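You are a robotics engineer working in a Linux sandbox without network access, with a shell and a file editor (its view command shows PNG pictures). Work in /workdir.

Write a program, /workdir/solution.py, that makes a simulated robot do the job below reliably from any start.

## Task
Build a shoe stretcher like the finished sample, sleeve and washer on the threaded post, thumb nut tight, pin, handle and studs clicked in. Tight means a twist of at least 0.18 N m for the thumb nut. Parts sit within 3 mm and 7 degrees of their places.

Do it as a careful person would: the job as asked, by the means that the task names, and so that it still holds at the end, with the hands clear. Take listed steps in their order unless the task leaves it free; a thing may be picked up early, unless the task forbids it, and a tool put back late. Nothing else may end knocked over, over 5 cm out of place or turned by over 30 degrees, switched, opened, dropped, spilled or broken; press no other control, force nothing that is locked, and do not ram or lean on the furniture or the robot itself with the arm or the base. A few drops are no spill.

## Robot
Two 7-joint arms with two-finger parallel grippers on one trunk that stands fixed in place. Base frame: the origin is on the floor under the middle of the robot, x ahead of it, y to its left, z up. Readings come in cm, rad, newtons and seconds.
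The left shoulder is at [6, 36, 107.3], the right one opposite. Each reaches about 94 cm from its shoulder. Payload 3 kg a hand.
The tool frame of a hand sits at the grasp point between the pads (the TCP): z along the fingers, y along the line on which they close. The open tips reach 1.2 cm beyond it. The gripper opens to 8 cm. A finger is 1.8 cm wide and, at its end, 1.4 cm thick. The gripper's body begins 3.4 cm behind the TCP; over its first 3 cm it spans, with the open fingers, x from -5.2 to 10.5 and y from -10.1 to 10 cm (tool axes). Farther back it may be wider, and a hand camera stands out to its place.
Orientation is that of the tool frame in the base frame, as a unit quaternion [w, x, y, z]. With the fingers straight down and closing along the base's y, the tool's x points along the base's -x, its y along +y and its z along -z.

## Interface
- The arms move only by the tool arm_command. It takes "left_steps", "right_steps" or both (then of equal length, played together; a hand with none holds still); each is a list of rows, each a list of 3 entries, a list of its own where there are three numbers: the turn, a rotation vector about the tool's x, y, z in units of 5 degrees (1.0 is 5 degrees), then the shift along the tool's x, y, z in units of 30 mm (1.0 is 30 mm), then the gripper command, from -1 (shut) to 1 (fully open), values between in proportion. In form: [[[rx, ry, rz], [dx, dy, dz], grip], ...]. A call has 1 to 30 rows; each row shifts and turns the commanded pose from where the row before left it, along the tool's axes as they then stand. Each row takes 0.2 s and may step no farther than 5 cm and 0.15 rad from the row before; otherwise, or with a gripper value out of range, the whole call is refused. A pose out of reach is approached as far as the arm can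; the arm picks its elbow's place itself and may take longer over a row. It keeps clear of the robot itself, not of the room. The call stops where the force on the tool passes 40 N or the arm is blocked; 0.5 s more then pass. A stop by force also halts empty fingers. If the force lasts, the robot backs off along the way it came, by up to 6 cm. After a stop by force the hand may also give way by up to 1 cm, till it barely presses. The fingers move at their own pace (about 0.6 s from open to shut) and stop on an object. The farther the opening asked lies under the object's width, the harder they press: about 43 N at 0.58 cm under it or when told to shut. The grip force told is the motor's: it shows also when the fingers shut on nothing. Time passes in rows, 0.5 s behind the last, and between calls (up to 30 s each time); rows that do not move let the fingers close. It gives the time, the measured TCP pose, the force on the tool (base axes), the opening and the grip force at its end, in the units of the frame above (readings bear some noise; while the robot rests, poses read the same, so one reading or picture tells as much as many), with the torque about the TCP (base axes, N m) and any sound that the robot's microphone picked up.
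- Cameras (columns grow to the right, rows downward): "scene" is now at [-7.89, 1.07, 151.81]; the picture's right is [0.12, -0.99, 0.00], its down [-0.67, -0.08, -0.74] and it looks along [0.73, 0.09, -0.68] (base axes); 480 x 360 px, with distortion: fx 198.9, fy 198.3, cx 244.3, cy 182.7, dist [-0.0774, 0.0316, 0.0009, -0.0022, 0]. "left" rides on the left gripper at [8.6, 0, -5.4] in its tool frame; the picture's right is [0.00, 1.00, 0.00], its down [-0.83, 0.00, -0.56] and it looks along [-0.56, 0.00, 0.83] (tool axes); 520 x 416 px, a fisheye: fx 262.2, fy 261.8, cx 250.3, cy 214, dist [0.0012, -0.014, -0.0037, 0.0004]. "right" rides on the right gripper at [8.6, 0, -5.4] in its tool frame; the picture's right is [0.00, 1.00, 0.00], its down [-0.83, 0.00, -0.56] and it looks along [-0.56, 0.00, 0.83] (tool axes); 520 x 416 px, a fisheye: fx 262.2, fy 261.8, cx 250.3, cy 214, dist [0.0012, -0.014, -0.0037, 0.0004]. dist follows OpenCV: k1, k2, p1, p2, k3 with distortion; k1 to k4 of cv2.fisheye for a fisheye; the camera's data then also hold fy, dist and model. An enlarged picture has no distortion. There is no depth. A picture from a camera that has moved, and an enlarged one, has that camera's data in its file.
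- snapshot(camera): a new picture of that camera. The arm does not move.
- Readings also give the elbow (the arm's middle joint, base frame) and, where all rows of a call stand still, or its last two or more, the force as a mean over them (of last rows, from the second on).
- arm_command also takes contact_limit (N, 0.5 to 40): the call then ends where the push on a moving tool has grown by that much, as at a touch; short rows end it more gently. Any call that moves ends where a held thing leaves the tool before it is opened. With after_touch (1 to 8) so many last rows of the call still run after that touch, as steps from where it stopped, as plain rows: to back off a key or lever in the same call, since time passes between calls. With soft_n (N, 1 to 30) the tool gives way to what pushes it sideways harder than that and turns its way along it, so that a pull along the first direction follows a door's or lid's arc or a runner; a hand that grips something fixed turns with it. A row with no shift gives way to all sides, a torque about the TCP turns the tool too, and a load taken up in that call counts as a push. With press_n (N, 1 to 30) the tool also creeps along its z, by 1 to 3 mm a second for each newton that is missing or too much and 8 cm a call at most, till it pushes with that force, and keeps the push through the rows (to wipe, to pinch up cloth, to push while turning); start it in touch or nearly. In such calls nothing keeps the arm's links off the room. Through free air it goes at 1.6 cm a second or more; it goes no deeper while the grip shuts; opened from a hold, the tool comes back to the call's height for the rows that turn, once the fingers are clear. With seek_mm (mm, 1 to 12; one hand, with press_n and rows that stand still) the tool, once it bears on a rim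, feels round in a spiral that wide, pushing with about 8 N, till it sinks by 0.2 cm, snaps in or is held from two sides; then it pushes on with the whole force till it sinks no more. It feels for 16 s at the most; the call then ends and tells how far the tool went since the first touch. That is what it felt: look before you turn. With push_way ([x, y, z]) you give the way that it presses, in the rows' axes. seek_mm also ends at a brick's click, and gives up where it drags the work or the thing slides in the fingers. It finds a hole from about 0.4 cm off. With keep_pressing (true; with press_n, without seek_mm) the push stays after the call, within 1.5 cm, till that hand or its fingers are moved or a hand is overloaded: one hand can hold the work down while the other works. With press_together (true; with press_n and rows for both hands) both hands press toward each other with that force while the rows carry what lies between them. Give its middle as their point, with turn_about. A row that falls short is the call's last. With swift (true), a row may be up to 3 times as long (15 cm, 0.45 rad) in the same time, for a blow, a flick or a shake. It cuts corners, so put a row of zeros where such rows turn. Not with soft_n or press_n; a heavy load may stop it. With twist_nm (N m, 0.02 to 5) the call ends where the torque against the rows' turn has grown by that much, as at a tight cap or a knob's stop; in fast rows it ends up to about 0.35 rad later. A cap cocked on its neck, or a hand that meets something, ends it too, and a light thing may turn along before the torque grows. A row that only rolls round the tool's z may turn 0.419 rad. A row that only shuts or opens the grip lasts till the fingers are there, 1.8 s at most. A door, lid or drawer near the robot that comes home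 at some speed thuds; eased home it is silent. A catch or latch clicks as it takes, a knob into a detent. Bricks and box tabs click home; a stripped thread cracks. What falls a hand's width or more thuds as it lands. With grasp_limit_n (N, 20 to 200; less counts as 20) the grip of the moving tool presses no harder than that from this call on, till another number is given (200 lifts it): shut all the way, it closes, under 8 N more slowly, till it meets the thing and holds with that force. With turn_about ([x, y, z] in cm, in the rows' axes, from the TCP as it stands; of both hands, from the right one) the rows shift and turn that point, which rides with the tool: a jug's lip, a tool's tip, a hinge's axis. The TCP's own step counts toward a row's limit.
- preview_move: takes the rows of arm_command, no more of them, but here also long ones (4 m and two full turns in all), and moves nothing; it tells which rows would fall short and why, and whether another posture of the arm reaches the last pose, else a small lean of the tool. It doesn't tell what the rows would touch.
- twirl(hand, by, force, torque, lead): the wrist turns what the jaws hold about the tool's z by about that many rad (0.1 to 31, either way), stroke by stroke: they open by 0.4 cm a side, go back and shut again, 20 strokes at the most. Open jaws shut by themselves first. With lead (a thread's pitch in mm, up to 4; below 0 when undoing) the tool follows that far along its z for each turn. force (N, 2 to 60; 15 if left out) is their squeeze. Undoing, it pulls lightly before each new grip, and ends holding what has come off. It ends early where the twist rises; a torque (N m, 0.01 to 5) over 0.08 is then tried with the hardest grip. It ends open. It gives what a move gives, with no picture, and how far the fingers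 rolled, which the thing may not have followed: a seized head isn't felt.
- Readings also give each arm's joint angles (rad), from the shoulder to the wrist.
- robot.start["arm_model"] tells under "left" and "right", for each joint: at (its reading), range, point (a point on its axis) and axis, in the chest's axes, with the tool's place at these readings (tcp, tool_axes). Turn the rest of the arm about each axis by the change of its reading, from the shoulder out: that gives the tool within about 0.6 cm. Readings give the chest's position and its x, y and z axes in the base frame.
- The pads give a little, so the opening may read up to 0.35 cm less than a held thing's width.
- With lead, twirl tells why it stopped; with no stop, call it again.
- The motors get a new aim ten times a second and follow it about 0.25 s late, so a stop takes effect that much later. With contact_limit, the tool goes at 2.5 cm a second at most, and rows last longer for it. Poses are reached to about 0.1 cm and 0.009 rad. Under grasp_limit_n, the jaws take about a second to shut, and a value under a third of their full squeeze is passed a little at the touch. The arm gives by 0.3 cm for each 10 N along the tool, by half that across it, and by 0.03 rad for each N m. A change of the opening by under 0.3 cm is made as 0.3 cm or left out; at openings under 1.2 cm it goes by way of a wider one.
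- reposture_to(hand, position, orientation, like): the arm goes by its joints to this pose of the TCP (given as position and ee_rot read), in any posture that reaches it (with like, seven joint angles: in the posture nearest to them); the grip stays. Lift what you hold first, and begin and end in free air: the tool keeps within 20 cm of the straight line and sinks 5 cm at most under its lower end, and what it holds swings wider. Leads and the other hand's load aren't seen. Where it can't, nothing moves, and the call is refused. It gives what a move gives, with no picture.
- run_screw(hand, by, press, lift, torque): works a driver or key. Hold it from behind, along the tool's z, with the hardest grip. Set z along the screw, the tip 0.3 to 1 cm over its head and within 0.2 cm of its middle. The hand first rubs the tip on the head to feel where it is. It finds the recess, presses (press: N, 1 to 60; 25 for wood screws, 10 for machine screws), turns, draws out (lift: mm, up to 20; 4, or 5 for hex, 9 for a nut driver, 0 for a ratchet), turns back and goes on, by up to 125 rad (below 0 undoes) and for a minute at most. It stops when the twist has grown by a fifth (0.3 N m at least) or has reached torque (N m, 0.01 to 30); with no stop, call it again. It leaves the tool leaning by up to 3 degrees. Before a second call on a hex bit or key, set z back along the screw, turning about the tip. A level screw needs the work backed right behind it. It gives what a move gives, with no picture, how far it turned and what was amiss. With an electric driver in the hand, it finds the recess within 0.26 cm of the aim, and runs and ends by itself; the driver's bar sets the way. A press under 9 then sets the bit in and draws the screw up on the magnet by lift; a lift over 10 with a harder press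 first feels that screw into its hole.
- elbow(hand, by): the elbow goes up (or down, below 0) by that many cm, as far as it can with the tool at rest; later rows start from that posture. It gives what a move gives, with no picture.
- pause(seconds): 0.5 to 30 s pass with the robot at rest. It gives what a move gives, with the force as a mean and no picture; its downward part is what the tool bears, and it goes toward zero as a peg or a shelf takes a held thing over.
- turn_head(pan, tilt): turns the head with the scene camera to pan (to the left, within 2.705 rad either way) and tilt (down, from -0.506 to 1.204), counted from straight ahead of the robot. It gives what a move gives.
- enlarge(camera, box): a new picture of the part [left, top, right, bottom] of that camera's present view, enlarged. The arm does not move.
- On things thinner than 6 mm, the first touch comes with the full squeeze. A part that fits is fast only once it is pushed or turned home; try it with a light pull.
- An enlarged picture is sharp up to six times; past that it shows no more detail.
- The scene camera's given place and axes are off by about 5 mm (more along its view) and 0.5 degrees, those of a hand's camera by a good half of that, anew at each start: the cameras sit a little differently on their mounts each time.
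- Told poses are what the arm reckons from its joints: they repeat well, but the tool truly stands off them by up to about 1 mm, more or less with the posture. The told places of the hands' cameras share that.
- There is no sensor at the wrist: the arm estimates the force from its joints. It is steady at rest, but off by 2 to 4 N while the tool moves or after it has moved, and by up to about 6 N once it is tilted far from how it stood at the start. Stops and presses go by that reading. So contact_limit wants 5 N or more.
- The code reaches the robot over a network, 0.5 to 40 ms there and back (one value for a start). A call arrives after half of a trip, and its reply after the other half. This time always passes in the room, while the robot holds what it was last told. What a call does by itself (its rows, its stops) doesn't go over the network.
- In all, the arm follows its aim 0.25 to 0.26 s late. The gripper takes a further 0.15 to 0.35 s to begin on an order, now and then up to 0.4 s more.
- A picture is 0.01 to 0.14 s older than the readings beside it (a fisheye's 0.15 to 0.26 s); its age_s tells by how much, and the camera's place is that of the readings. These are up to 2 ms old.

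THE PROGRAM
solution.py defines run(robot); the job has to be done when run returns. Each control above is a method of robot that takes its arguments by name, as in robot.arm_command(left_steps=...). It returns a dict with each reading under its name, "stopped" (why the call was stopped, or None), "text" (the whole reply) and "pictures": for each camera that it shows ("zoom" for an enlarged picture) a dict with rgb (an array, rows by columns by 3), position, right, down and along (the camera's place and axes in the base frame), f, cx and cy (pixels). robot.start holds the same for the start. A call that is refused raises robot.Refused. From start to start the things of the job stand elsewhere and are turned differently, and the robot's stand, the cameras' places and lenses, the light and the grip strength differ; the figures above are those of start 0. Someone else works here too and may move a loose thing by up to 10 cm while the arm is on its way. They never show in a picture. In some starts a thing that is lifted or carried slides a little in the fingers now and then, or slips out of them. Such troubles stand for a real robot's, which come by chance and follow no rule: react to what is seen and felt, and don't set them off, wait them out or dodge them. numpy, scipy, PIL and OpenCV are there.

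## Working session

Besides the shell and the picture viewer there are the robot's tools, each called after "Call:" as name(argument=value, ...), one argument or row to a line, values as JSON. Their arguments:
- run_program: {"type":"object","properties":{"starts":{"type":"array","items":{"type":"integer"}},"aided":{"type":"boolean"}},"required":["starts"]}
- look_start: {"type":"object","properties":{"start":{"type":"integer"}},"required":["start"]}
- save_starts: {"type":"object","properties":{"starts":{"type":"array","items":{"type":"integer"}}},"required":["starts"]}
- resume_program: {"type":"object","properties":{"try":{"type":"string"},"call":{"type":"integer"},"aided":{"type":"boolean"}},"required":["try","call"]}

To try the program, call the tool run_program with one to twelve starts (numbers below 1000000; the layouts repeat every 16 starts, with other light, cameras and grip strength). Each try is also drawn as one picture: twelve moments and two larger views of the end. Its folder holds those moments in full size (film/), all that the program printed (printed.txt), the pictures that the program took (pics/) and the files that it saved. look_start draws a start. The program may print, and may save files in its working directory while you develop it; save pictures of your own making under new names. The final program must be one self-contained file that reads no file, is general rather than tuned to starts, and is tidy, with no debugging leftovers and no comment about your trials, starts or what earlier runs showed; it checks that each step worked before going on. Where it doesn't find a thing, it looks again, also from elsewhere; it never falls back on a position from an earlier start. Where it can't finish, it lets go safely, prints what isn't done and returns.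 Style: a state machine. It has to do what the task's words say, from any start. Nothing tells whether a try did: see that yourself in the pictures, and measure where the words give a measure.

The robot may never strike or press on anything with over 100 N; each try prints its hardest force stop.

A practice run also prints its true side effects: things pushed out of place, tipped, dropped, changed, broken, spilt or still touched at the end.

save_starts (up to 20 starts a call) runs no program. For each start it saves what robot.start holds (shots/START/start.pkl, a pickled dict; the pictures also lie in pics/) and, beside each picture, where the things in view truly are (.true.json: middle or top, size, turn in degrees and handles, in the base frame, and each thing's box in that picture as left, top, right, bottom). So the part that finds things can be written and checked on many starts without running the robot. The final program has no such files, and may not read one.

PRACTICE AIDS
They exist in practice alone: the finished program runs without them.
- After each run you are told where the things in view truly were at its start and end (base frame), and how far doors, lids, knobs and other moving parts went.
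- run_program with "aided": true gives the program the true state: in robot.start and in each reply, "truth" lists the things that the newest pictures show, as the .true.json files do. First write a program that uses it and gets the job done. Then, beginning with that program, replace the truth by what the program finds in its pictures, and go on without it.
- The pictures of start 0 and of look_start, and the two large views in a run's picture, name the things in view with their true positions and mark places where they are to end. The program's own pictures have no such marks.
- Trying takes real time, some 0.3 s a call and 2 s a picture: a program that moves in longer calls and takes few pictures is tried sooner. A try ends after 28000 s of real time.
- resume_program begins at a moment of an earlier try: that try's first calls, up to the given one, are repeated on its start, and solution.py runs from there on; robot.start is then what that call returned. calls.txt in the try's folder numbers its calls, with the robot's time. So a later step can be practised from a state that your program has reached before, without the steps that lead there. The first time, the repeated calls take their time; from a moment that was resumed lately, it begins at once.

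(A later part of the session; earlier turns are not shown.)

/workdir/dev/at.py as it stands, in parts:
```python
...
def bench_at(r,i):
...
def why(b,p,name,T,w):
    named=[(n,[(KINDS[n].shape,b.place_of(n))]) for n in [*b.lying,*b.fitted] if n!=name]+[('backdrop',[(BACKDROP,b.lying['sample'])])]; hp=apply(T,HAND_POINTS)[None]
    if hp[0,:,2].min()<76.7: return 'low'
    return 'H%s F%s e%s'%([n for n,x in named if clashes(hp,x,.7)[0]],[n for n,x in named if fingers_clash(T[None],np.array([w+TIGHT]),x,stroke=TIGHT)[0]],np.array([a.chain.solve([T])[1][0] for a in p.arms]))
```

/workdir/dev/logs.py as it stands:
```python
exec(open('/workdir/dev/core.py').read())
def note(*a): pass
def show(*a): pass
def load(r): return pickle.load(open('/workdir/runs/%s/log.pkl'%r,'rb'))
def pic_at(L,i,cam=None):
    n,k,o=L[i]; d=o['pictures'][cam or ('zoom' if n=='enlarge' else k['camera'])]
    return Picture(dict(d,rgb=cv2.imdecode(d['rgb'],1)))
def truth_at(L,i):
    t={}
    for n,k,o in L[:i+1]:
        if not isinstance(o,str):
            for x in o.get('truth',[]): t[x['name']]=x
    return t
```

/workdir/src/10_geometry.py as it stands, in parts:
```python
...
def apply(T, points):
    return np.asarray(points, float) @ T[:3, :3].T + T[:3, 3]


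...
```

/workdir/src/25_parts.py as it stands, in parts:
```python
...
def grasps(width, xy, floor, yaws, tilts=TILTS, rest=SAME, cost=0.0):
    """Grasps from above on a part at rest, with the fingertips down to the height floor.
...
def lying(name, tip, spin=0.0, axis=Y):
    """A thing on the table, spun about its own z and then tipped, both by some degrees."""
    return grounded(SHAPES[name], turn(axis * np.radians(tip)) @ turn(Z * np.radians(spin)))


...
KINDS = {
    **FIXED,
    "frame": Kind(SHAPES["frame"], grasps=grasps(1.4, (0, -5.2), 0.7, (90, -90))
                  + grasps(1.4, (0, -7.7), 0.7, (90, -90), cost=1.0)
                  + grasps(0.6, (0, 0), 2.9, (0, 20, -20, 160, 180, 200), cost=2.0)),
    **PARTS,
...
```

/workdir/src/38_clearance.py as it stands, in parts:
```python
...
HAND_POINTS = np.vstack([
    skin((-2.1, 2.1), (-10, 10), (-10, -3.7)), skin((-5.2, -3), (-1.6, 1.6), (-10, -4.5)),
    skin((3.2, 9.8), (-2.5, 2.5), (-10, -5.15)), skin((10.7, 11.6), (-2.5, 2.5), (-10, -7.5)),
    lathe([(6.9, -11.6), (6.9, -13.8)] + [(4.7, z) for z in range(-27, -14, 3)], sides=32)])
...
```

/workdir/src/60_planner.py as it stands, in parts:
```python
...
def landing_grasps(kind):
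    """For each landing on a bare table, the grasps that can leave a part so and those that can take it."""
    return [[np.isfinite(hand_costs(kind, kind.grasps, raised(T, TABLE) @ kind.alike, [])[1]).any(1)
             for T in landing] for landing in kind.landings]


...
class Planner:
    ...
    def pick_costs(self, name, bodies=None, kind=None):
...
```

Call:
run_program(
  starts=[65,66,69,71,72,74,77,78],
  aided=true,
)

```text
start 65: the program ran to its end; ended at 627 s after 616 calls; force stops 0; side effects: none; picture: runs/033_start65/film.png
truly, at the start (base frame, cm): stretcher frame middle [71.3, -7.8, 78.4], turned -6.0 degrees; spreader sleeve middle [63.2, 5.6, 77.3], turned 151.0 degrees; left toe half middle [69.7, 13.2, 77.4], turned 7.0 degrees; right toe half middle [78.1, 16.6, 77.4], turned -11.0 degrees; bridge plate middle [68.1, -34.7, 77.4], turned -99.0 degrees; washer middle [62.7, -23.4, 79.0], turned -88.0 degrees; stretcher heel middle [78.2, -45.6, 78.0], turned -160.0 degrees; thumb nut middle [68.2, -45.7, 76.7], turned -159.0 degrees; lock pin middle [62.2, -10.2, 78.0], turned -88.0 degrees; stretcher handle middle [78.6, -21.5, 76.7], turned 5.0 degrees; pressure stud middle [61.9, -0.7, 78.4], turned -88.0 degrees; pressure stud middle [62.0, -5.4, 78.4], turned -88.0 degrees; finished sample stretcher middle [86.0, 5.1, 78.8], turned 0.0 degrees; peg block middle [62.3, -12.2, 77.4], turned -88.0 degrees; rest block middle [68.1, -34.7, 76.6], turned -99.0 degrees; stapler arm middle [104.1, 15.0, 80.1], turned to -0.0 degrees (shut 0.0, open 9.0)
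truly, at the end (base frame, cm): stretcher frame middle [71.2, -8.3, 78.4], turned -5.0 degrees; spreader sleeve middle [71.9, -1.4, 77.6], turned -179.0 degrees; left toe half middle [70.4, 2.9, 77.7], turned -5.0 degrees; right toe half middle [74.0, 2.5, 77.7], turned -5.0 degrees; bridge plate middle [71.9, -1.4, 79.3], turned -6.0 degrees; washer middle [63.5, -20.5, 79.0], turned -120.0 degrees; stretcher heel middle [78.2, -45.6, 78.0], turned -160.0 degrees; thumb nut middle [68.2, -45.7, 76.7], turned -159.0 degrees; lock pin middle [62.2, -10.2, 78.0], turned -88.0 degrees; stretcher handle middle [78.6, -21.5, 76.7], turned 5.0 degrees; pressure stud middle [61.9, -0.6, 78.4], turned -88.0 degrees; pressure stud middle [62.0, -5.3, 78.4], turned -88.0 degrees
truly, parts that move: stapler arm turns from 0 (shut) to 9 (open) degrees: -0 at the start, -0 to -0 on the way, -0 at the end
present: the part left the fingers
present: the part left the fingers
present: the part left the fingers
present: the part left the fingers
present: the part left the fingers
present: the part left the fingers
survey: not found: washer
survey: not found: washer
survey: not found: washer
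survey: not found: washer
survey: not found: washer
survey: not found: washer
Not done: washer, nut
[616 627s] real 1033 s, cpu 129 s, 602 MB

start 66: the program ran to its end; ended at 814 s after 663 calls; force stops 0; side effects: none; picture: runs/033_start66/film.png
truly, at the start (base frame, cm): stretcher frame middle [67.2, -1.0, 78.4], turned 7.0 degrees; spreader sleeve middle [56.1, 19.5, 77.3], turned -6.0 degrees; left toe half middle [63.3, 23.4, 77.4], turned 0.0 degrees; right toe half middle [70.7, 22.8, 77.4], turned 26.0 degrees; bridge plate middle [56.5, -19.2, 77.4], turned -100.0 degrees; washer middle [59.6, -12.2, 79.0], turned -87.0 degrees; stretcher heel middle [67.4, -26.6, 78.0], turned -24.0 degrees; thumb nut middle [76.4, -19.7, 76.7], turned -6.0 degrees; lock pin middle [58.8, 0.9, 78.0], turned -87.0 degrees; stretcher handle middle [59.2, -5.6, 79.5], turned -87.0 degrees; pressure stud middle [58.3, 10.4, 78.4], turned -87.0 degrees; pressure stud middle [58.6, 5.7, 78.4], turned -87.0 degrees; rest block middle [56.5, -19.2, 76.6], turned -100.0 degrees; peg block middle [58.9, -1.1, 77.4], turned -87.0 degrees; shoe box lid middle [95.1, -24.9, 99.8], turned -90.0 degrees; empty size 38 shoe box middle [95.1, -24.9, 98.3], turned -90.0 degrees
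truly, at the end (base frame, cm): stretcher frame middle [70.2, 1.7, 78.4], turned 8.0 degrees; spreader sleeve middle [69.2, 8.7, 77.6], turned 14.0 degrees; left toe half middle [66.8, 12.4, 77.7], turned 9.0 degrees; right toe half middle [70.4, 12.9, 77.7], turned 10.0 degrees; bridge plate middle [69.3, 8.6, 79.3], turned 8.0 degrees; washer middle [61.8, -8.2, 76.1], turned -97.0 degrees; stretcher heel middle [67.4, -26.6, 78.0], turned -24.0 degrees; thumb nut middle [76.4, -19.7, 76.7], turned -6.0 degrees; lock pin middle [58.8, 0.9, 78.0], turned -87.0 degrees; stretcher handle middle [59.0, -5.6, 79.5], turned -88.0 degrees; pressure stud middle [58.3, 10.4, 78.4], turned -88.0 degrees; pressure stud middle [58.5, 5.7, 78.4], turned -88.0 degrees
truly, parts that move: stapler arm turns from 0 (shut) to 9 (open) degrees: -0 at the start, -0 to -0 on the way, -0 at the end
present: the part left the fingers
present: the part left the fingers
present: the part left the fingers
set_down: the part left the fingers
set_down: the part left the fingers
present: the part left the fingers
present: the part left the fingers
fetch: the fingers did not close on the washer
choose: there is no way to put the washer on
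fetch: the fingers did not close on the washer
choose: there is no way to put the washer on
Not done: washer, nut
[663 814s] real 1127 s, cpu 159 s, 434 MB

start 69: the program ran to its end; ended at 1148 s after 805 calls; force stops 0; side effects: none; picture: runs/033_start69/film.png
truly, at the start (base frame, cm): stretcher frame middle [44.6, 9.3, 78.4], turned -3.0 degrees; spreader sleeve middle [53.8, 22.5, 77.3], turned -74.0 degrees; left toe half middle [41.9, 33.8, 77.4], turned -19.0 degrees; right toe half middle [52.6, 32.1, 77.4], turned -13.0 degrees; bridge plate middle [36.9, -10.4, 77.4], turned -105.0 degrees; washer middle [36.1, -3.5, 79.0], turned -94.0 degrees; stretcher heel middle [41.5, -28.0, 78.0], turned 22.0 degrees; thumb nut middle [43.0, -17.5, 76.7], turned 50.0 degrees; lock pin middle [37.1, 9.7, 78.0], turned -94.0 degrees; stretcher handle middle [50.6, -11.5, 76.7], turned 1.0 degrees; pressure stud middle [37.8, 19.1, 78.4], turned -94.0 degrees; pressure stud middle [37.4, 14.4, 78.4], turned -94.0 degrees; shoe box lid middle [75.1, -14.9, 99.8], turned -90.0 degrees; empty size 38 shoe box middle [75.1, -14.9, 98.3], turned -90.0 degrees; shoe box lid middle [75.2, -14.7, 90.9], turned -91.0 degrees; shoe box middle [75.2, -14.7, 89.3], turned -90.0 degrees
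truly, at the end (base frame, cm): stretcher frame middle [44.6, 9.2, 78.4], turned -4.0 degrees; spreader sleeve middle [45.0, 16.2, 77.6], turned -111.0 degrees; left toe half middle [43.5, 20.3, 77.7], turned -3.0 degrees; right toe half middle [47.1, 20.1, 77.7], turned -2.0 degrees; bridge plate middle [45.1, 16.1, 79.3], turned -4.0 degrees; washer middle [45.1, 16.2, 79.6], turned -86.0 degrees; stretcher heel middle [41.5, -28.0, 78.0], turned 22.0 degrees; thumb nut middle [45.0, 16.1, 80.4], turned -50.0 degrees; lock pin middle [37.1, 9.7, 78.0], turned -94.0 degrees; stretcher handle middle [50.6, -11.5, 76.7], turned 1.0 degrees; pressure stud middle [37.8, 19.1, 78.4], turned -94.0 degrees; pressure stud middle [37.4, 14.4, 78.4], turned -94.0 degrees; leather pump box lid middle [75.0, -55.1, 82.9], turned -93.0 degrees
truly, parts that move: stapler arm turns from 0 (shut) to 9 (open) degrees: -0 at the start, -0 to -0 on the way, -0 at the end
present: the part left the fingers
present: the part left the fingers
present: the part left the fingers
present: the part left the fingers
present: the part left the fingers
present: the part left the fingers
present: the part left the fingers
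set_down: the part left the fingers
The shoe stretcher is built.
[805 1148s] real 1677 s, cpu 115 s, 431 MB

start 71: the program ran to its end; ended at 962 s after 614 calls; force stops 0; side effects: none; picture: runs/033_start71/film.png
truly, at the start (base frame, cm): stretcher frame middle [76.9, 3.0, 78.4], turned -4.0 degrees; spreader sleeve middle [70.4, 0.8, 77.3], turned -152.0 degrees; left toe half middle [62.9, 22.4, 77.4], turned -12.0 degrees; right toe half middle [75.9, 24.7, 77.4], turned -4.0 degrees; bridge plate middle [69.7, -15.0, 77.4], turned -72.0 degrees; washer middle [63.2, -13.2, 79.0], turned -90.0 degrees; stretcher heel middle [72.2, -25.8, 78.0], turned -42.0 degrees; thumb nut middle [71.3, -34.7, 76.7], turned -31.0 degrees; lock pin middle [63.2, 0.0, 78.0], turned -90.0 degrees; stretcher handle middle [68.7, -8.0, 76.7], turned 92.0 degrees; pressure stud middle [63.2, 9.5, 78.4], turned -90.0 degrees; pressure stud middle [63.2, 4.8, 78.4], turned -90.0 degrees; peg block middle [63.2, -2.0, 77.4], turned -90.0 degrees; rest block middle [69.7, -15.0, 76.6], turned -72.0 degrees; finished sample stretcher middle [86.0, 15.0, 78.8], turned 0.0 degrees
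truly, at the end (base frame, cm): stretcher frame middle [76.9, 3.0, 78.4], turned -5.0 degrees; spreader sleeve middle [77.6, 9.9, 77.6], turned -117.0 degrees; left toe half middle [76.1, 14.2, 77.7], turned -5.0 degrees; right toe half middle [79.7, 13.8, 77.7], turned -4.0 degrees; bridge plate middle [77.6, 9.9, 79.3], turned -7.0 degrees; washer middle [77.6, 9.9, 79.6], turned -104.0 degrees; stretcher heel middle [72.2, -25.8, 78.0], turned -42.0 degrees; thumb nut middle [77.6, 9.9, 80.4], turned 56.0 degrees; lock pin middle [63.2, 0.0, 78.0], turned -90.0 degrees; stretcher handle middle [68.7, -8.0, 76.7], turned 92.0 degrees; pressure stud middle [63.2, 9.5, 78.4], turned -90.0 degrees; pressure stud middle [63.2, 4.8, 78.4], turned -90.0 degrees
truly, parts that move: stapler arm turns from 0 (shut) to 9 (open) degrees: -0 at the start, -0 to -0 on the way, -0 at the end
present: the part left the fingers
present: the part left the fingers
present: the part left the fingers
present: the part left the fingers
present: the part left the fingers
present: the part left the fingers
The shoe stretcher is built.
[614 962s] real 1524 s, cpu 90 s, 430 MB

start 72: the program ran to its end; ended at 403 s after 337 calls; force stops 0; side effects: none; picture: runs/033_start72/film.png
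truly, at the start (base frame, cm): stretcher frame middle [79.0, -4.5, 78.4], turned 10.0 degrees; spreader sleeve middle [80.0, -22.5, 77.3], turned 38.0 degrees; left toe half middle [70.4, 20.0, 77.4], turned -28.0 degrees; right toe half middle [81.2, 20.7, 77.4], turned 16.0 degrees; bridge plate middle [68.8, -31.4, 77.4], turned -68.0 degrees; washer middle [69.2, -15.1, 79.0], turned -94.0 degrees; stretcher heel middle [79.0, -41.4, 78.0], turned -56.0 degrees; thumb nut middle [72.2, -44.0, 76.7], turned -111.0 degrees; lock pin middle [70.2, -1.9, 78.0], turned -94.0 degrees; stretcher handle middle [79.2, -29.3, 76.7], turned 177.0 degrees; pressure stud middle [70.9, 7.6, 78.4], turned -94.0 degrees; pressure stud middle [70.6, 2.9, 78.4], turned -94.0 degrees; rest block middle [68.8, -31.4, 76.6], turned -68.0 degrees; peg block middle [70.1, -3.9, 77.4], turned -94.0 degrees; finished sample stretcher middle [91.0, 10.0, 78.8], turned 0.0 degrees
truly, at the end (base frame, cm): stretcher frame middle [79.0, -4.5, 78.4], turned 10.0 degrees; spreader sleeve middle [77.8, 2.4, 77.6], turned 64.0 degrees; left toe half middle [73.0, 13.4, 77.5], turned 54.0 degrees; right toe half middle [78.9, 6.7, 77.7], turned 10.0 degrees; bridge plate middle [68.8, -31.4, 77.4], turned -68.0 degrees; washer middle [69.2, -15.2, 79.0], turned -95.0 degrees; stretcher heel middle [79.0, -41.4, 78.0], turned -56.0 degrees; thumb nut middle [72.2, -44.0, 76.7], turned -111.0 degrees; lock pin middle [70.2, -1.9, 78.0], turned -94.0 degrees; stretcher handle middle [79.2, -29.3, 76.7], turned 177.0 degrees; pressure stud middle [71.2, 7.3, 78.4], turned -101.0 degrees; pressure stud middle [70.7, 2.8, 78.4], turned -95.0 degrees
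truly, parts that move: stapler arm turns from 0 (shut) to 9 (open) degrees: -0 at the start, -0 to -0 on the way, -0 at the end
present: the part left the fingers
present: the part left the fingers
present: the part left the fingers
fetch: the fingers met something above the left toe
fetch: the fingers met something above the left toe
present: the part left the fingers
Not done: left toe, bridge, washer, nut
[337 403s] real 541 s, cpu 56 s, 406 MB

start 74: the program ran to its end; ended at 399 s after 353 calls; force stops 0; side effects: none; picture: runs/033_start74/film.png
truly, at the start (base frame, cm): stretcher frame middle [55.9, -8.9, 78.4], turned 6.0 degrees; spreader sleeve middle [62.9, 3.7, 77.3], turned 64.0 degrees; left toe half middle [47.5, 9.8, 77.4], turned -8.0 degrees; right toe half middle [60.1, 14.8, 77.4], turned 3.0 degrees; bridge plate middle [48.5, -34.0, 77.4], turned -68.0 degrees; washer middle [47.3, -22.7, 79.0], turned -89.0 degrees; stretcher heel middle [58.4, -34.9, 78.0], turned 171.0 degrees; thumb nut middle [65.4, -51.9, 76.7], turned 131.0 degrees; lock pin middle [47.1, -9.5, 78.0], turned -89.0 degrees; stretcher handle middle [47.2, -16.0, 79.5], turned -89.0 degrees; pressure stud middle [46.9, 0.0, 78.4], turned -89.0 degrees; pressure stud middle [47.0, -4.7, 78.4], turned -89.0 degrees; rest block middle [48.5, -34.0, 76.6], turned -68.0 degrees; shoe box lid middle [85.1, -34.9, 99.8], turned -90.0 degrees; finished sample stretcher middle [71.0, 5.1, 78.8], turned 0.0 degrees; empty size 38 shoe box middle [85.1, -34.9, 98.3], turned -90.0 degrees
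truly, at the end (base frame, cm): stretcher frame middle [55.8, -9.2, 78.4], turned 6.0 degrees; spreader sleeve middle [55.2, -2.3, 77.6], turned 106.0 degrees; left toe half middle [47.5, 9.8, 77.4], turned -8.0 degrees; right toe half middle [57.2, 14.8, 77.5], turned 142.0 degrees; bridge plate middle [48.5, -34.0, 77.4], turned -68.0 degrees; washer middle [47.3, -22.7, 79.0], turned -89.0 degrees; stretcher heel middle [58.4, -34.9, 78.0], turned 171.0 degrees; thumb nut middle [65.4, -51.9, 76.7], turned 131.0 degrees; lock pin middle [47.1, -9.5, 78.0], turned -89.0 degrees; stretcher handle middle [47.2, -16.0, 79.5], turned -89.0 degrees; pressure stud middle [46.9, 0.0, 78.4], turned -89.0 degrees; pressure stud middle [47.0, -4.7, 78.4], turned -89.0 degrees; rest block middle [48.5, -34.0, 76.6], turned -68.0 degrees
truly, parts that move: stapler arm turns from 0 (shut) to 9 (open) degrees: -0 at the start, -0 to -0 on the way, -0 at the end
present: the part left the fingers
present: the part left the fingers
present: the part left the fingers
Not done: right toe, left toe, bridge, washer, nut
[353 398s] real 530 s, cpu 47 s, 414 MB

start 77: the program ran to its end; ended at 838 s after 572 calls; force stops 0; side effects: none; picture: runs/033_start77/film.png
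truly, at the start (base frame, cm): stretcher frame middle [74.5, 2.9, 78.4], turned -6.0 degrees; spreader sleeve middle [78.7, 20.0, 77.3], turned 113.0 degrees; left toe half middle [66.2, 26.6, 77.4], turned 19.0 degrees; right toe half middle [73.7, 25.1, 77.4], turned -1.0 degrees; bridge plate middle [67.5, -24.9, 77.4], turned -104.0 degrees; washer middle [64.0, -12.4, 79.0], turned -88.0 degrees; stretcher heel middle [71.0, -35.9, 78.0], turned -118.0 degrees; thumb nut middle [80.0, -17.0, 76.7], turned -124.0 degrees; lock pin middle [63.4, 0.8, 78.0], turned -88.0 degrees; stretcher handle middle [68.9, -7.3, 76.7], turned -113.0 degrees; pressure stud middle [63.0, 10.3, 78.4], turned -88.0 degrees; pressure stud middle [63.2, 5.6, 78.4], turned -88.0 degrees; rest block middle [67.5, -24.9, 76.6], turned -104.0 degrees; peg block middle [63.5, -1.2, 77.4], turned -88.0 degrees; finished sample stretcher middle [86.0, 15.1, 78.8], turned 0.0 degrees; sample sign middle [87.0, -7.5, 77.7], turned -90.0 degrees
truly, at the end (base frame, cm): stretcher frame middle [75.1, 2.2, 78.4], turned 8.0 degrees; spreader sleeve middle [74.0, 9.1, 77.6], turned 123.0 degrees; left toe half middle [71.5, 12.9, 77.7], turned 9.0 degrees; right toe half middle [75.2, 13.4, 77.7], turned 9.0 degrees; bridge plate middle [74.0, 9.0, 79.3], turned 9.0 degrees; washer middle [74.0, 9.1, 79.6], turned -71.0 degrees; stretcher heel middle [71.0, -35.9, 78.0], turned -118.0 degrees; thumb nut middle [74.0, 9.0, 80.4], turned -171.0 degrees; lock pin middle [63.3, 0.8, 78.0], turned -87.0 degrees; stretcher handle middle [68.6, -7.3, 76.7], turned -109.0 degrees; pressure stud middle [62.9, 10.3, 78.4], turned -88.0 degrees; pressure stud middle [63.1, 5.6, 78.4], turned -88.0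 degrees
truly, parts that move: stapler arm turns from 0 (shut) to 9 (open) degrees: -0 at the start, -0 to -0 on the way, -0 at the end
present: the part left the fingers
present: the part left the fingers
present: the part left the fingers
present: the part left the fingers
present: the part left the fingers
fetch: the left hand did not get where it should
present: the part left the fingers
The shoe stretcher is built.
[572 838s] real 1321 s, cpu 106 s, 426 MB

start 78: the program ran to its end; ended at 860 s after 567 calls; force stops 0; side effects: none; picture: runs/033_start78/film.png
truly, at the start (base frame, cm): stretcher frame middle [60.4, 5.4, 78.4], turned 4.0 degrees; spreader sleeve middle [68.7, -5.5, 77.3], turned -52.0 degrees; left toe half middle [59.3, 30.3, 77.4], turned -6.0 degrees; right toe half middle [66.9, 28.1, 77.4], turned -11.0 degrees; bridge plate middle [52.5, -13.4, 77.4], turned -125.0 degrees; washer middle [53.0, 6.6, 79.0], turned -86.0 degrees; stretcher heel middle [61.2, -24.4, 78.0], turned -144.0 degrees; thumb nut middle [50.4, -22.9, 76.7], turned -176.0 degrees; lock pin middle [51.9, 19.8, 78.0], turned -86.0 degrees; stretcher handle middle [59.8, -13.3, 76.7], turned -10.0 degrees; pressure stud middle [51.2, 29.2, 78.4], turned -86.0 degrees; pressure stud middle [51.6, 24.6, 78.4], turned -86.0 degrees; peg block middle [52.1, 17.8, 77.4], turned -86.0 degrees; rest block middle [52.5, -13.4, 76.6], turned -125.0 degrees; finished sample stretcher middle [76.0, 25.0, 78.8], turned 0.0 degrees; sample sign middle [77.0, 2.5, 77.7], turned -90.0 degrees
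truly, at the end (base frame, cm): stretcher frame middle [60.3, 5.4, 78.4], turned 3.0 degrees; spreader sleeve middle [60.0, 12.4, 77.6], turned 0.0 degrees; left toe half middle [58.0, 16.5, 77.7], turned 3.0 degrees; right toe half middle [61.6, 16.5, 77.7], turned 4.0 degrees; bridge plate middle [60.0, 12.4, 79.3], turned 2.0 degrees; washer middle [60.0, 12.4, 79.6], turned -140.0 degrees; stretcher heel middle [61.2, -24.4, 78.0], turned -144.0 degrees; thumb nut middle [60.0, 12.4, 80.4], turned 95.0 degrees; lock pin middle [51.9, 19.8, 78.0], turned -86.0 degrees; stretcher handle middle [59.8, -13.3, 76.7], turned -10.0 degrees; pressure stud middle [51.2, 29.2, 78.4], turned -86.0 degrees; pressure stud middle [51.6, 24.6, 78.4], turned -86.0 degrees
truly, parts that move: stapler arm turns from 0 (shut) to 9 (open) degrees: -0 at the start, -0 to -0 on the way, -0 at the end
present: the part left the fingers
present: the part left the fingers
present: the part left the fingers
present: the part left the fingers
fetch: the bridge is not where it was expected
present: the part left the fingers
present: the part left the fingers
The shoe stretcher is built.
[567 860s] real 1345 s, cpu 96 s, 417 MB
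```

```bash
cd /workdir && f() { grep -v "site\|tried\|== \|frame sup\|in hand\|wide fit\|row 1" runs/033_start$1/notes.txt | awk -v n="$2" '$0~"plan "n{p=1} p' | awk -v n="$2" '!/found/ || $0~"found "n' | sed 's/ cost 0//; s/ [0-9]*s\]/]/; s/  */ /g' | cut -c1-125; }; echo 74; f 74 "right toe" | grep -v closed | head -n 24; echo 72; f 72 "left toe" | grep -v closed | head -n 36
```

```text
74
[143] plan right toe left grasp 0 to None
[149] see right toe sup 0.98 seen 1.00 [58.51 10.61 75.99] moved [ 0.02 0.02 -0.01] [-0.1 0. -0.1]
[154] DROP at row 3 of 7
[155] SETBACK the part left the fingers
[176] found right toe 0.96 [56.13 2.64 80.38] 28 up [-0.95 -0.22 -0.23] False
[176] plan right toe left grasp 29 to [53.09 13.75 79.82]
[183] see right toe sup 0.94 seen 1.00 [56.16 2.64 80.4 ] moved [0.03 0. 0.02] [ 0. -0.1 -0. ]
[197] see right toe sup 0.94 seen 1.00 [53.39 13.6 79.96] moved [ 0.29 -0.15 0.14] [2.7 4.2 0.3]
[197] plan right toe left grasp 29 to [53.09 13.75 79.82]
[203] see right toe sup 0.97 seen 1.00 [53.38 13.61 79.99] moved [-0. 0.01 -0.05] [-0.4 -0.2 0.1]
[219] see right toe sup 0.94 seen 1.00 [53.37 13.6 79.96] moved [ 0.27 -0.15 0.14] [2.8 4.2 0. ]
[219] plan right toe left grasp 29 to [53.09 13.75 79.82]
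[225] see right toe sup 0.96 seen 1.00 [53.33 13.62 80.02] moved [-0.03 0.02 -0.03] [-0.5 -0.2 0.1]
[241] see right toe sup 0.94 seen 1.00 [53.66 13.77 80.12] moved [0.57 0.02 0.3 ] [ 1.2 6.7 -0.3]
[241] plan right toe left grasp 29 to [53.09 13.75 79.82]
[247] see right toe sup 0.95 seen 1.00 [53.61 13.77 80.16] moved [-0.05 0. -0.01] [-0.4 -0.2 0.1]
[263] see right toe sup 0.94 seen 1.00 [53.65 13.68 80.13] moved [ 0.55 -0.07 0.31] [ 1.2 6.8 -0.2]
[263] plan right toe left grasp 29 to [53.09 13.75 79.82]
[269] see right toe sup 0.95 seen 1.00 [53.63 13.7 80.15] moved [-0.01 0.02 -0.04] [-0.4 -0.2 0.1]
[285] see right toe sup 0.95 seen 1.00 [53.3 13.58 79.98] moved [ 0.21 -0.17 0.16] [ 2.7 4.2 -0. ]
[285] plan right toe left grasp 29 to [53.09 13.75 79.82]
[291] see right toe sup 0.97 seen 1.00 [53.29 13.58 80. ] moved [-0.01 -0.01 -0.04] [-0.4 -0.2 0. ]
[306] see right toe sup 0.94 seen 1.00 [53.42 13.57 79.97] moved [ 0.32 -0.18 0.15] [ 2.8 4.2 -0.2]
[306] plan right toe left grasp 29 to [53.09 13.75 79.82]
72
[180] plan left toe left grasp 14 to None
[186] see left toe sup 0.97 seen 0.99 [70.1 15.52 75.95] moved [ 0.05 0.08 -0.05] [ 0.3 0.3 -0. ]
[192] DROP at row 2 of 7
[193] SETBACK the part left the fingers
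[216] found left toe 0.91 [66.55 8.77 79.75] -14 up [ 0.98 -0.1 -0.17] False
[216] plan left toe left grasp 27 to [67.41 14.52 77.8 ]
[223] see left toe sup 0.85 seen 1.00 [66.75 8.96 79.92] moved [0.2 0.18 0.1 ] [-2.2 9.9 -1.5]
[225] SETBACK the fingers met something above the left toe
[236] found left toe 0.96 [66.69 8.94 80.12] -11 up [ 0.98 -0.18 -0. ] False
[243] plan left toe left grasp 27 to [67.44 14.51 77.8 ]
[251] see left toe sup 0.82 seen 0.99 [66.71 8.95 79.95] moved [ 0.02 0.01 -0.05] [-0.2 -0.4 0.1]
[253] SETBACK the fingers met something above the left toe
[263] found left toe 0.96 [66.66 8.89 80.1 ] -12 up [ 0.99 -0.17 -0.03] False
[271] plan left toe left grasp 27 to [67.47 14.54 77.8 ]
[278] see left toe sup 0.82 seen 0.99 [66.7 8.98 79.94] moved [ 0.04 0.09 -0.05] [-0.2 -0.4 0. ]
[287] > stopped in row 2 (left hand): touch
[288] > stopped in row 4 (left hand): touch
[292] see left toe sup 0.75 seen 1.00 [67.77 14.54 77.54] moved [ 0.3 0.01 -0.26] [ 0.1 -0.5 1.1]
[292] plan left toe left grasp 2 to [71.91 16.2 76. ]
[301] see left toe sup 0.90 seen 1.00 [67.65 14.48 77.78] moved [-0.12 -0.06 -0.02] [-0.1 0. -0.6]
[320] see left toe sup 0.99 seen 1.00 [71.94 16.28 75.97] moved [ 0.03 0.08 -0.03] [ 0. 0. -0.]
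[320] plan left toe left grasp 14 to None
[326] see left toe sup 0.98 seen 1.00 [71.93 16.29 75.96] moved [-0.01 0.01 -0.04] [0.2 0.2 0. ]
[332] > stopped in row 5 (left hand): the held thing left the tool
[332] SETBACK the part left the fingers
[337] real 541 s, cpu 56 s, 406 MB
```

```bash
cd /workdir && f() { grep -v "site\|== \|frame sup\|in hand\|wide fit\|row 1" runs/033_start$1/notes.txt | awk -v n="$2" '$0~"plan "n{p=1} p' | awk -v n="$2" '!/found|tried/ || $0~"(found|tried) "n' | sed 's/ cost 0//; s/ [0-9]*s\]/]/; s/  */ /g' | cut -c1-125; }; echo 65; f 65 washer | grep -v "tried" | head -n 14;  f 65 washer | grep "tried.*\[ 6[23]\.[0-9]* *-2[01]" | head -8; echo 66; f 66 washer | grep -v "tried" | head -n 26; python3 - <<'EOF'
exec(open('/workdir/dev/at.py').read())
b,p=bench_at('033_start74',219); n='right toe'; K=KINDS[n]
print([np.flatnonzero(x).tolist() for l in landing_grasps(K) for x in l[:1]])
print(np.flatnonzero(np.isfinite(p.pick_costs(n).min((0,2)))), b.lying[n][2],K.rests[3][2])
for g in np.flatnonzero(landing_grasps(K)[3][1]):
    T=b.lying[n]@K.grasps[g].tool; print(g,T[2,:3],why(b,p,n,T,K.grasps[g].width)[:20],apply(T,HAND_POINTS)[:,2].min()-76)
EOF
```

```text
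65
[386] plan washer right grasp 0 to None
[394] see washer sup 0.96 seen 0.93 [ 62.61 -23.34 78.81] moved [-0.04 0.05 -0.09] [-0. -0.1 -0. ]
[397] closed, off [0.08 0.01 0.01] gap 1.66 of 1.8 41.1
[400] DROP at row 0 of 10
[401] SETBACK the part left the fingers
[436] found washer 0.88 [ 63.71 -20.04 78.16] 0 up [ 0.01 -0.01 1. ] True
[436] plan washer right grasp 6 to None
[443] see washer sup 0.96 seen 0.81 [ 63.67 -20.01 78.14] moved [-0.04 0.03 -0.06] [ 0.1 -0. -0. ]
[447] closed, off [-0.02 0.01 0.07] gap 1.54 of 1.8 41.0
[450] SETBACK the part left the fingers
[616] real 1033 s, cpu 129 s, 602 MB
[473] tried washer 1.00 0.29 [ 63.44 -20.31 78.79] [-0. -0.26 0.97] True
[497] tried washer 1.00 0.29 [ 63.2 -20.09 78.19] [-0. 0. 1.] False
[497] tried washer 1.00 0.29 [ 63.2 -20.09 78.19] [-0. 0. 1.] False
[499] tried washer 1.00 0.26 [ 63.2 -20.08 78.13] [-0.02 0.09 1. ] True
[504] tried washer 1.00 0.29 [ 63.2 -20.09 78.19] [-0. 0. 1.] False
[523] tried washer 1.00 0.35 [ 63.08 -20.08 78.2 ] [-0. 0. 1.] False
[523] tried washer 1.00 0.35 [ 63.08 -20.08 78.2 ] [-0. 0. 1.] False
[526] tried washer 1.00 0.38 [ 63.07 -20.04 78.37] [0.13 0.22 0.97] True
66
[514] plan washer right grasp 1 to None
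[521] see washer sup 0.94 seen 0.90 [ 59.55 -12.26 78.87] moved [-0.03 0.01 -0.03] [-0.1 -0.1 0. ]
[524] closed, off [ 0.04 -0.04 -0.03] gap 1.69 of 1.8 27.1
[527] DROP at row 0 of 4
[528] SETBACK the part left the fingers
[551] found washer 0.81 [62.45 -8.45 75.98] 0 up [ 0. -0. 1.] False
[551] plan washer right grasp -1 to [ 60.35 -21.45 76. ]
[559] see washer sup 0.89 seen 0.85 [62.42 -8.4 76. ] moved [-0.03 0.05 -0. ] [-0.2 -0.1 0. ]
[562] SETBACK the fingers did not close on the washer
[584] found washer 0.85 [62.15 -8.17 75.95] 180 up [ 0. -0. 1.] False
[584] plan frame right grasp 1 to [69.36 8.57 76. ]
[594] closed, off [-0.09 -0.02 0.02] gap 1.38 of 1.4 26.7
[609] SETBACK there is no way to put the washer on
[627] found washer 0.87 [62.17 -8.07 76.01] 180 up [-0. 0. 1.] False
[627] plan washer right grasp -1 to [ 68.32 -19.42 76. ]
[635] see washer sup 0.88 seen 0.71 [62.11 -8.09 75.99] moved [-0.06 -0.02 -0.01] [-0.1 0. 0. ]
[638] SETBACK the fingers did not close on the washer
[660] found washer 0.92 [61.75 -8.24 75.99] 180 up [-0. -0. 1.] False
[660] SETBACK there is no way to put the washer on
[663] real 1127 s, cpu 159 s, 434 MB
[[0, 1, 2, 3, 4, 5, 6, 7, 8, 9, 10, 11, 12, 13, 14, 15, 16, 17, 18, 19], [20, 21, 22, 23, 24, 25], [36, 37, 38, 39, 40], [26, 27, 28, 29, 30], [34], [2, 3, 5, 13, 21, 25, 27, 37]]
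[26 29] [-0.96 -0.1  -0.25 80.04] [-0.98 -0.06 -0.17  3.82]
26 [-0.04 -0.25 -0.97] H[] F[] e[0.68 0.63] 3.051470245390675
27 [-0.52 -0.25 -0.82] H['sample'] F[] e[ 0 0.8329548425584079
28 [ 0.66 -0.25 -0.71] H['left toe'] F[] e[ 1.0789542506542347
29 [ 0.04  0.25 -0.97] H[] F[] e[0.68 0.64] 3.051470245390675
30 [-0.45  0.25 -0.86] H['left toe'] F[] e[ 1.7165900563720982
```

```bash
cd /workdir && wc -l src/*.py && ls dev dev/backup && diff -r dev/backup/src_032 src
```

```text
    16 src/00_head.py
    85 src/10_geometry.py
   164 src/20_shapes.py
   293 src/25_parts.py
   259 src/30_vision.py
   169 src/32_search.py
    64 src/35_chain.py
    52 src/38_clearance.py
   229 src/40_arm.py
   192 src/50_bench.py
   420 src/60_planner.py
   548 src/80_job.py
  2491 total
dev:
am5.py
at.py
backup
base.py
brief.py
bundle.py
calls.py
core.py
crop.py
ed.py
ex1.py
ex2.py
ex3.py
ex4.py
ex5.py
ex6.py
filepic.py
fing.pkl
fingers.py
fit5.py
hooks.py
logs.py
mock.py
mocks.sh
models.py
mont.py
mount.py
o5.pkl
o_A.py
o_B.py
o_drop.py
odd.py
old_solution.py
ortho0.py
par.json
pp.py
px.py
px1.py
px2.py
px3.py
replay.py
rests.py
see.py
stats.py
stuck.py
t_cand.py
t_chain.py
t_col.py
t_fit.py
t_ring.py
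t_search.py
t_survey.py
t_twin.py
t_wash.py
t_wb.py
top.py
topstuck.py
ts.sh
worlds.py
x_nut.py

dev/backup:
src_032
src_0615
src_0900
src_1010
src_1150
diff -r dev/backup/src_032/50_bench.py src/50_bench.py
143,146c143,144
<     def guesses(self, name, last, perched):
<         """Where a thing may be: where it last was, where it is kept, where its colours show."""
<         if last is not None:
<             yield 1.0, last
---
>     def guesses(self, name, perched):
>         """Where a thing may be, with ratings: where it is kept, and where it seems to show."""
159c157
<     def find(self, name, bar, last=None, perched=False):
---
>     def find(self, name, bar, last=None, perched=False, anywhere=True):
163c161,162
<         for rating, guess in self.guesses(name, last, perched):
---
>         for rating, guess in itertools.chain([] if last is None else [(1.0, last)],
>                                              self.guesses(name, perched) if anywhere else []):
181a181,182
>         for name in names:
>             self.find(name, 0.85, last.get(name), anywhere=False)
diff -r dev/backup/src_032/80_job.py src/80_job.py
152a153,154
>         if arm.gap < arm.hold.gap - 0.2:
>             raise Setback(f"the {self.move.name} is sliding out of the fingers")
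```

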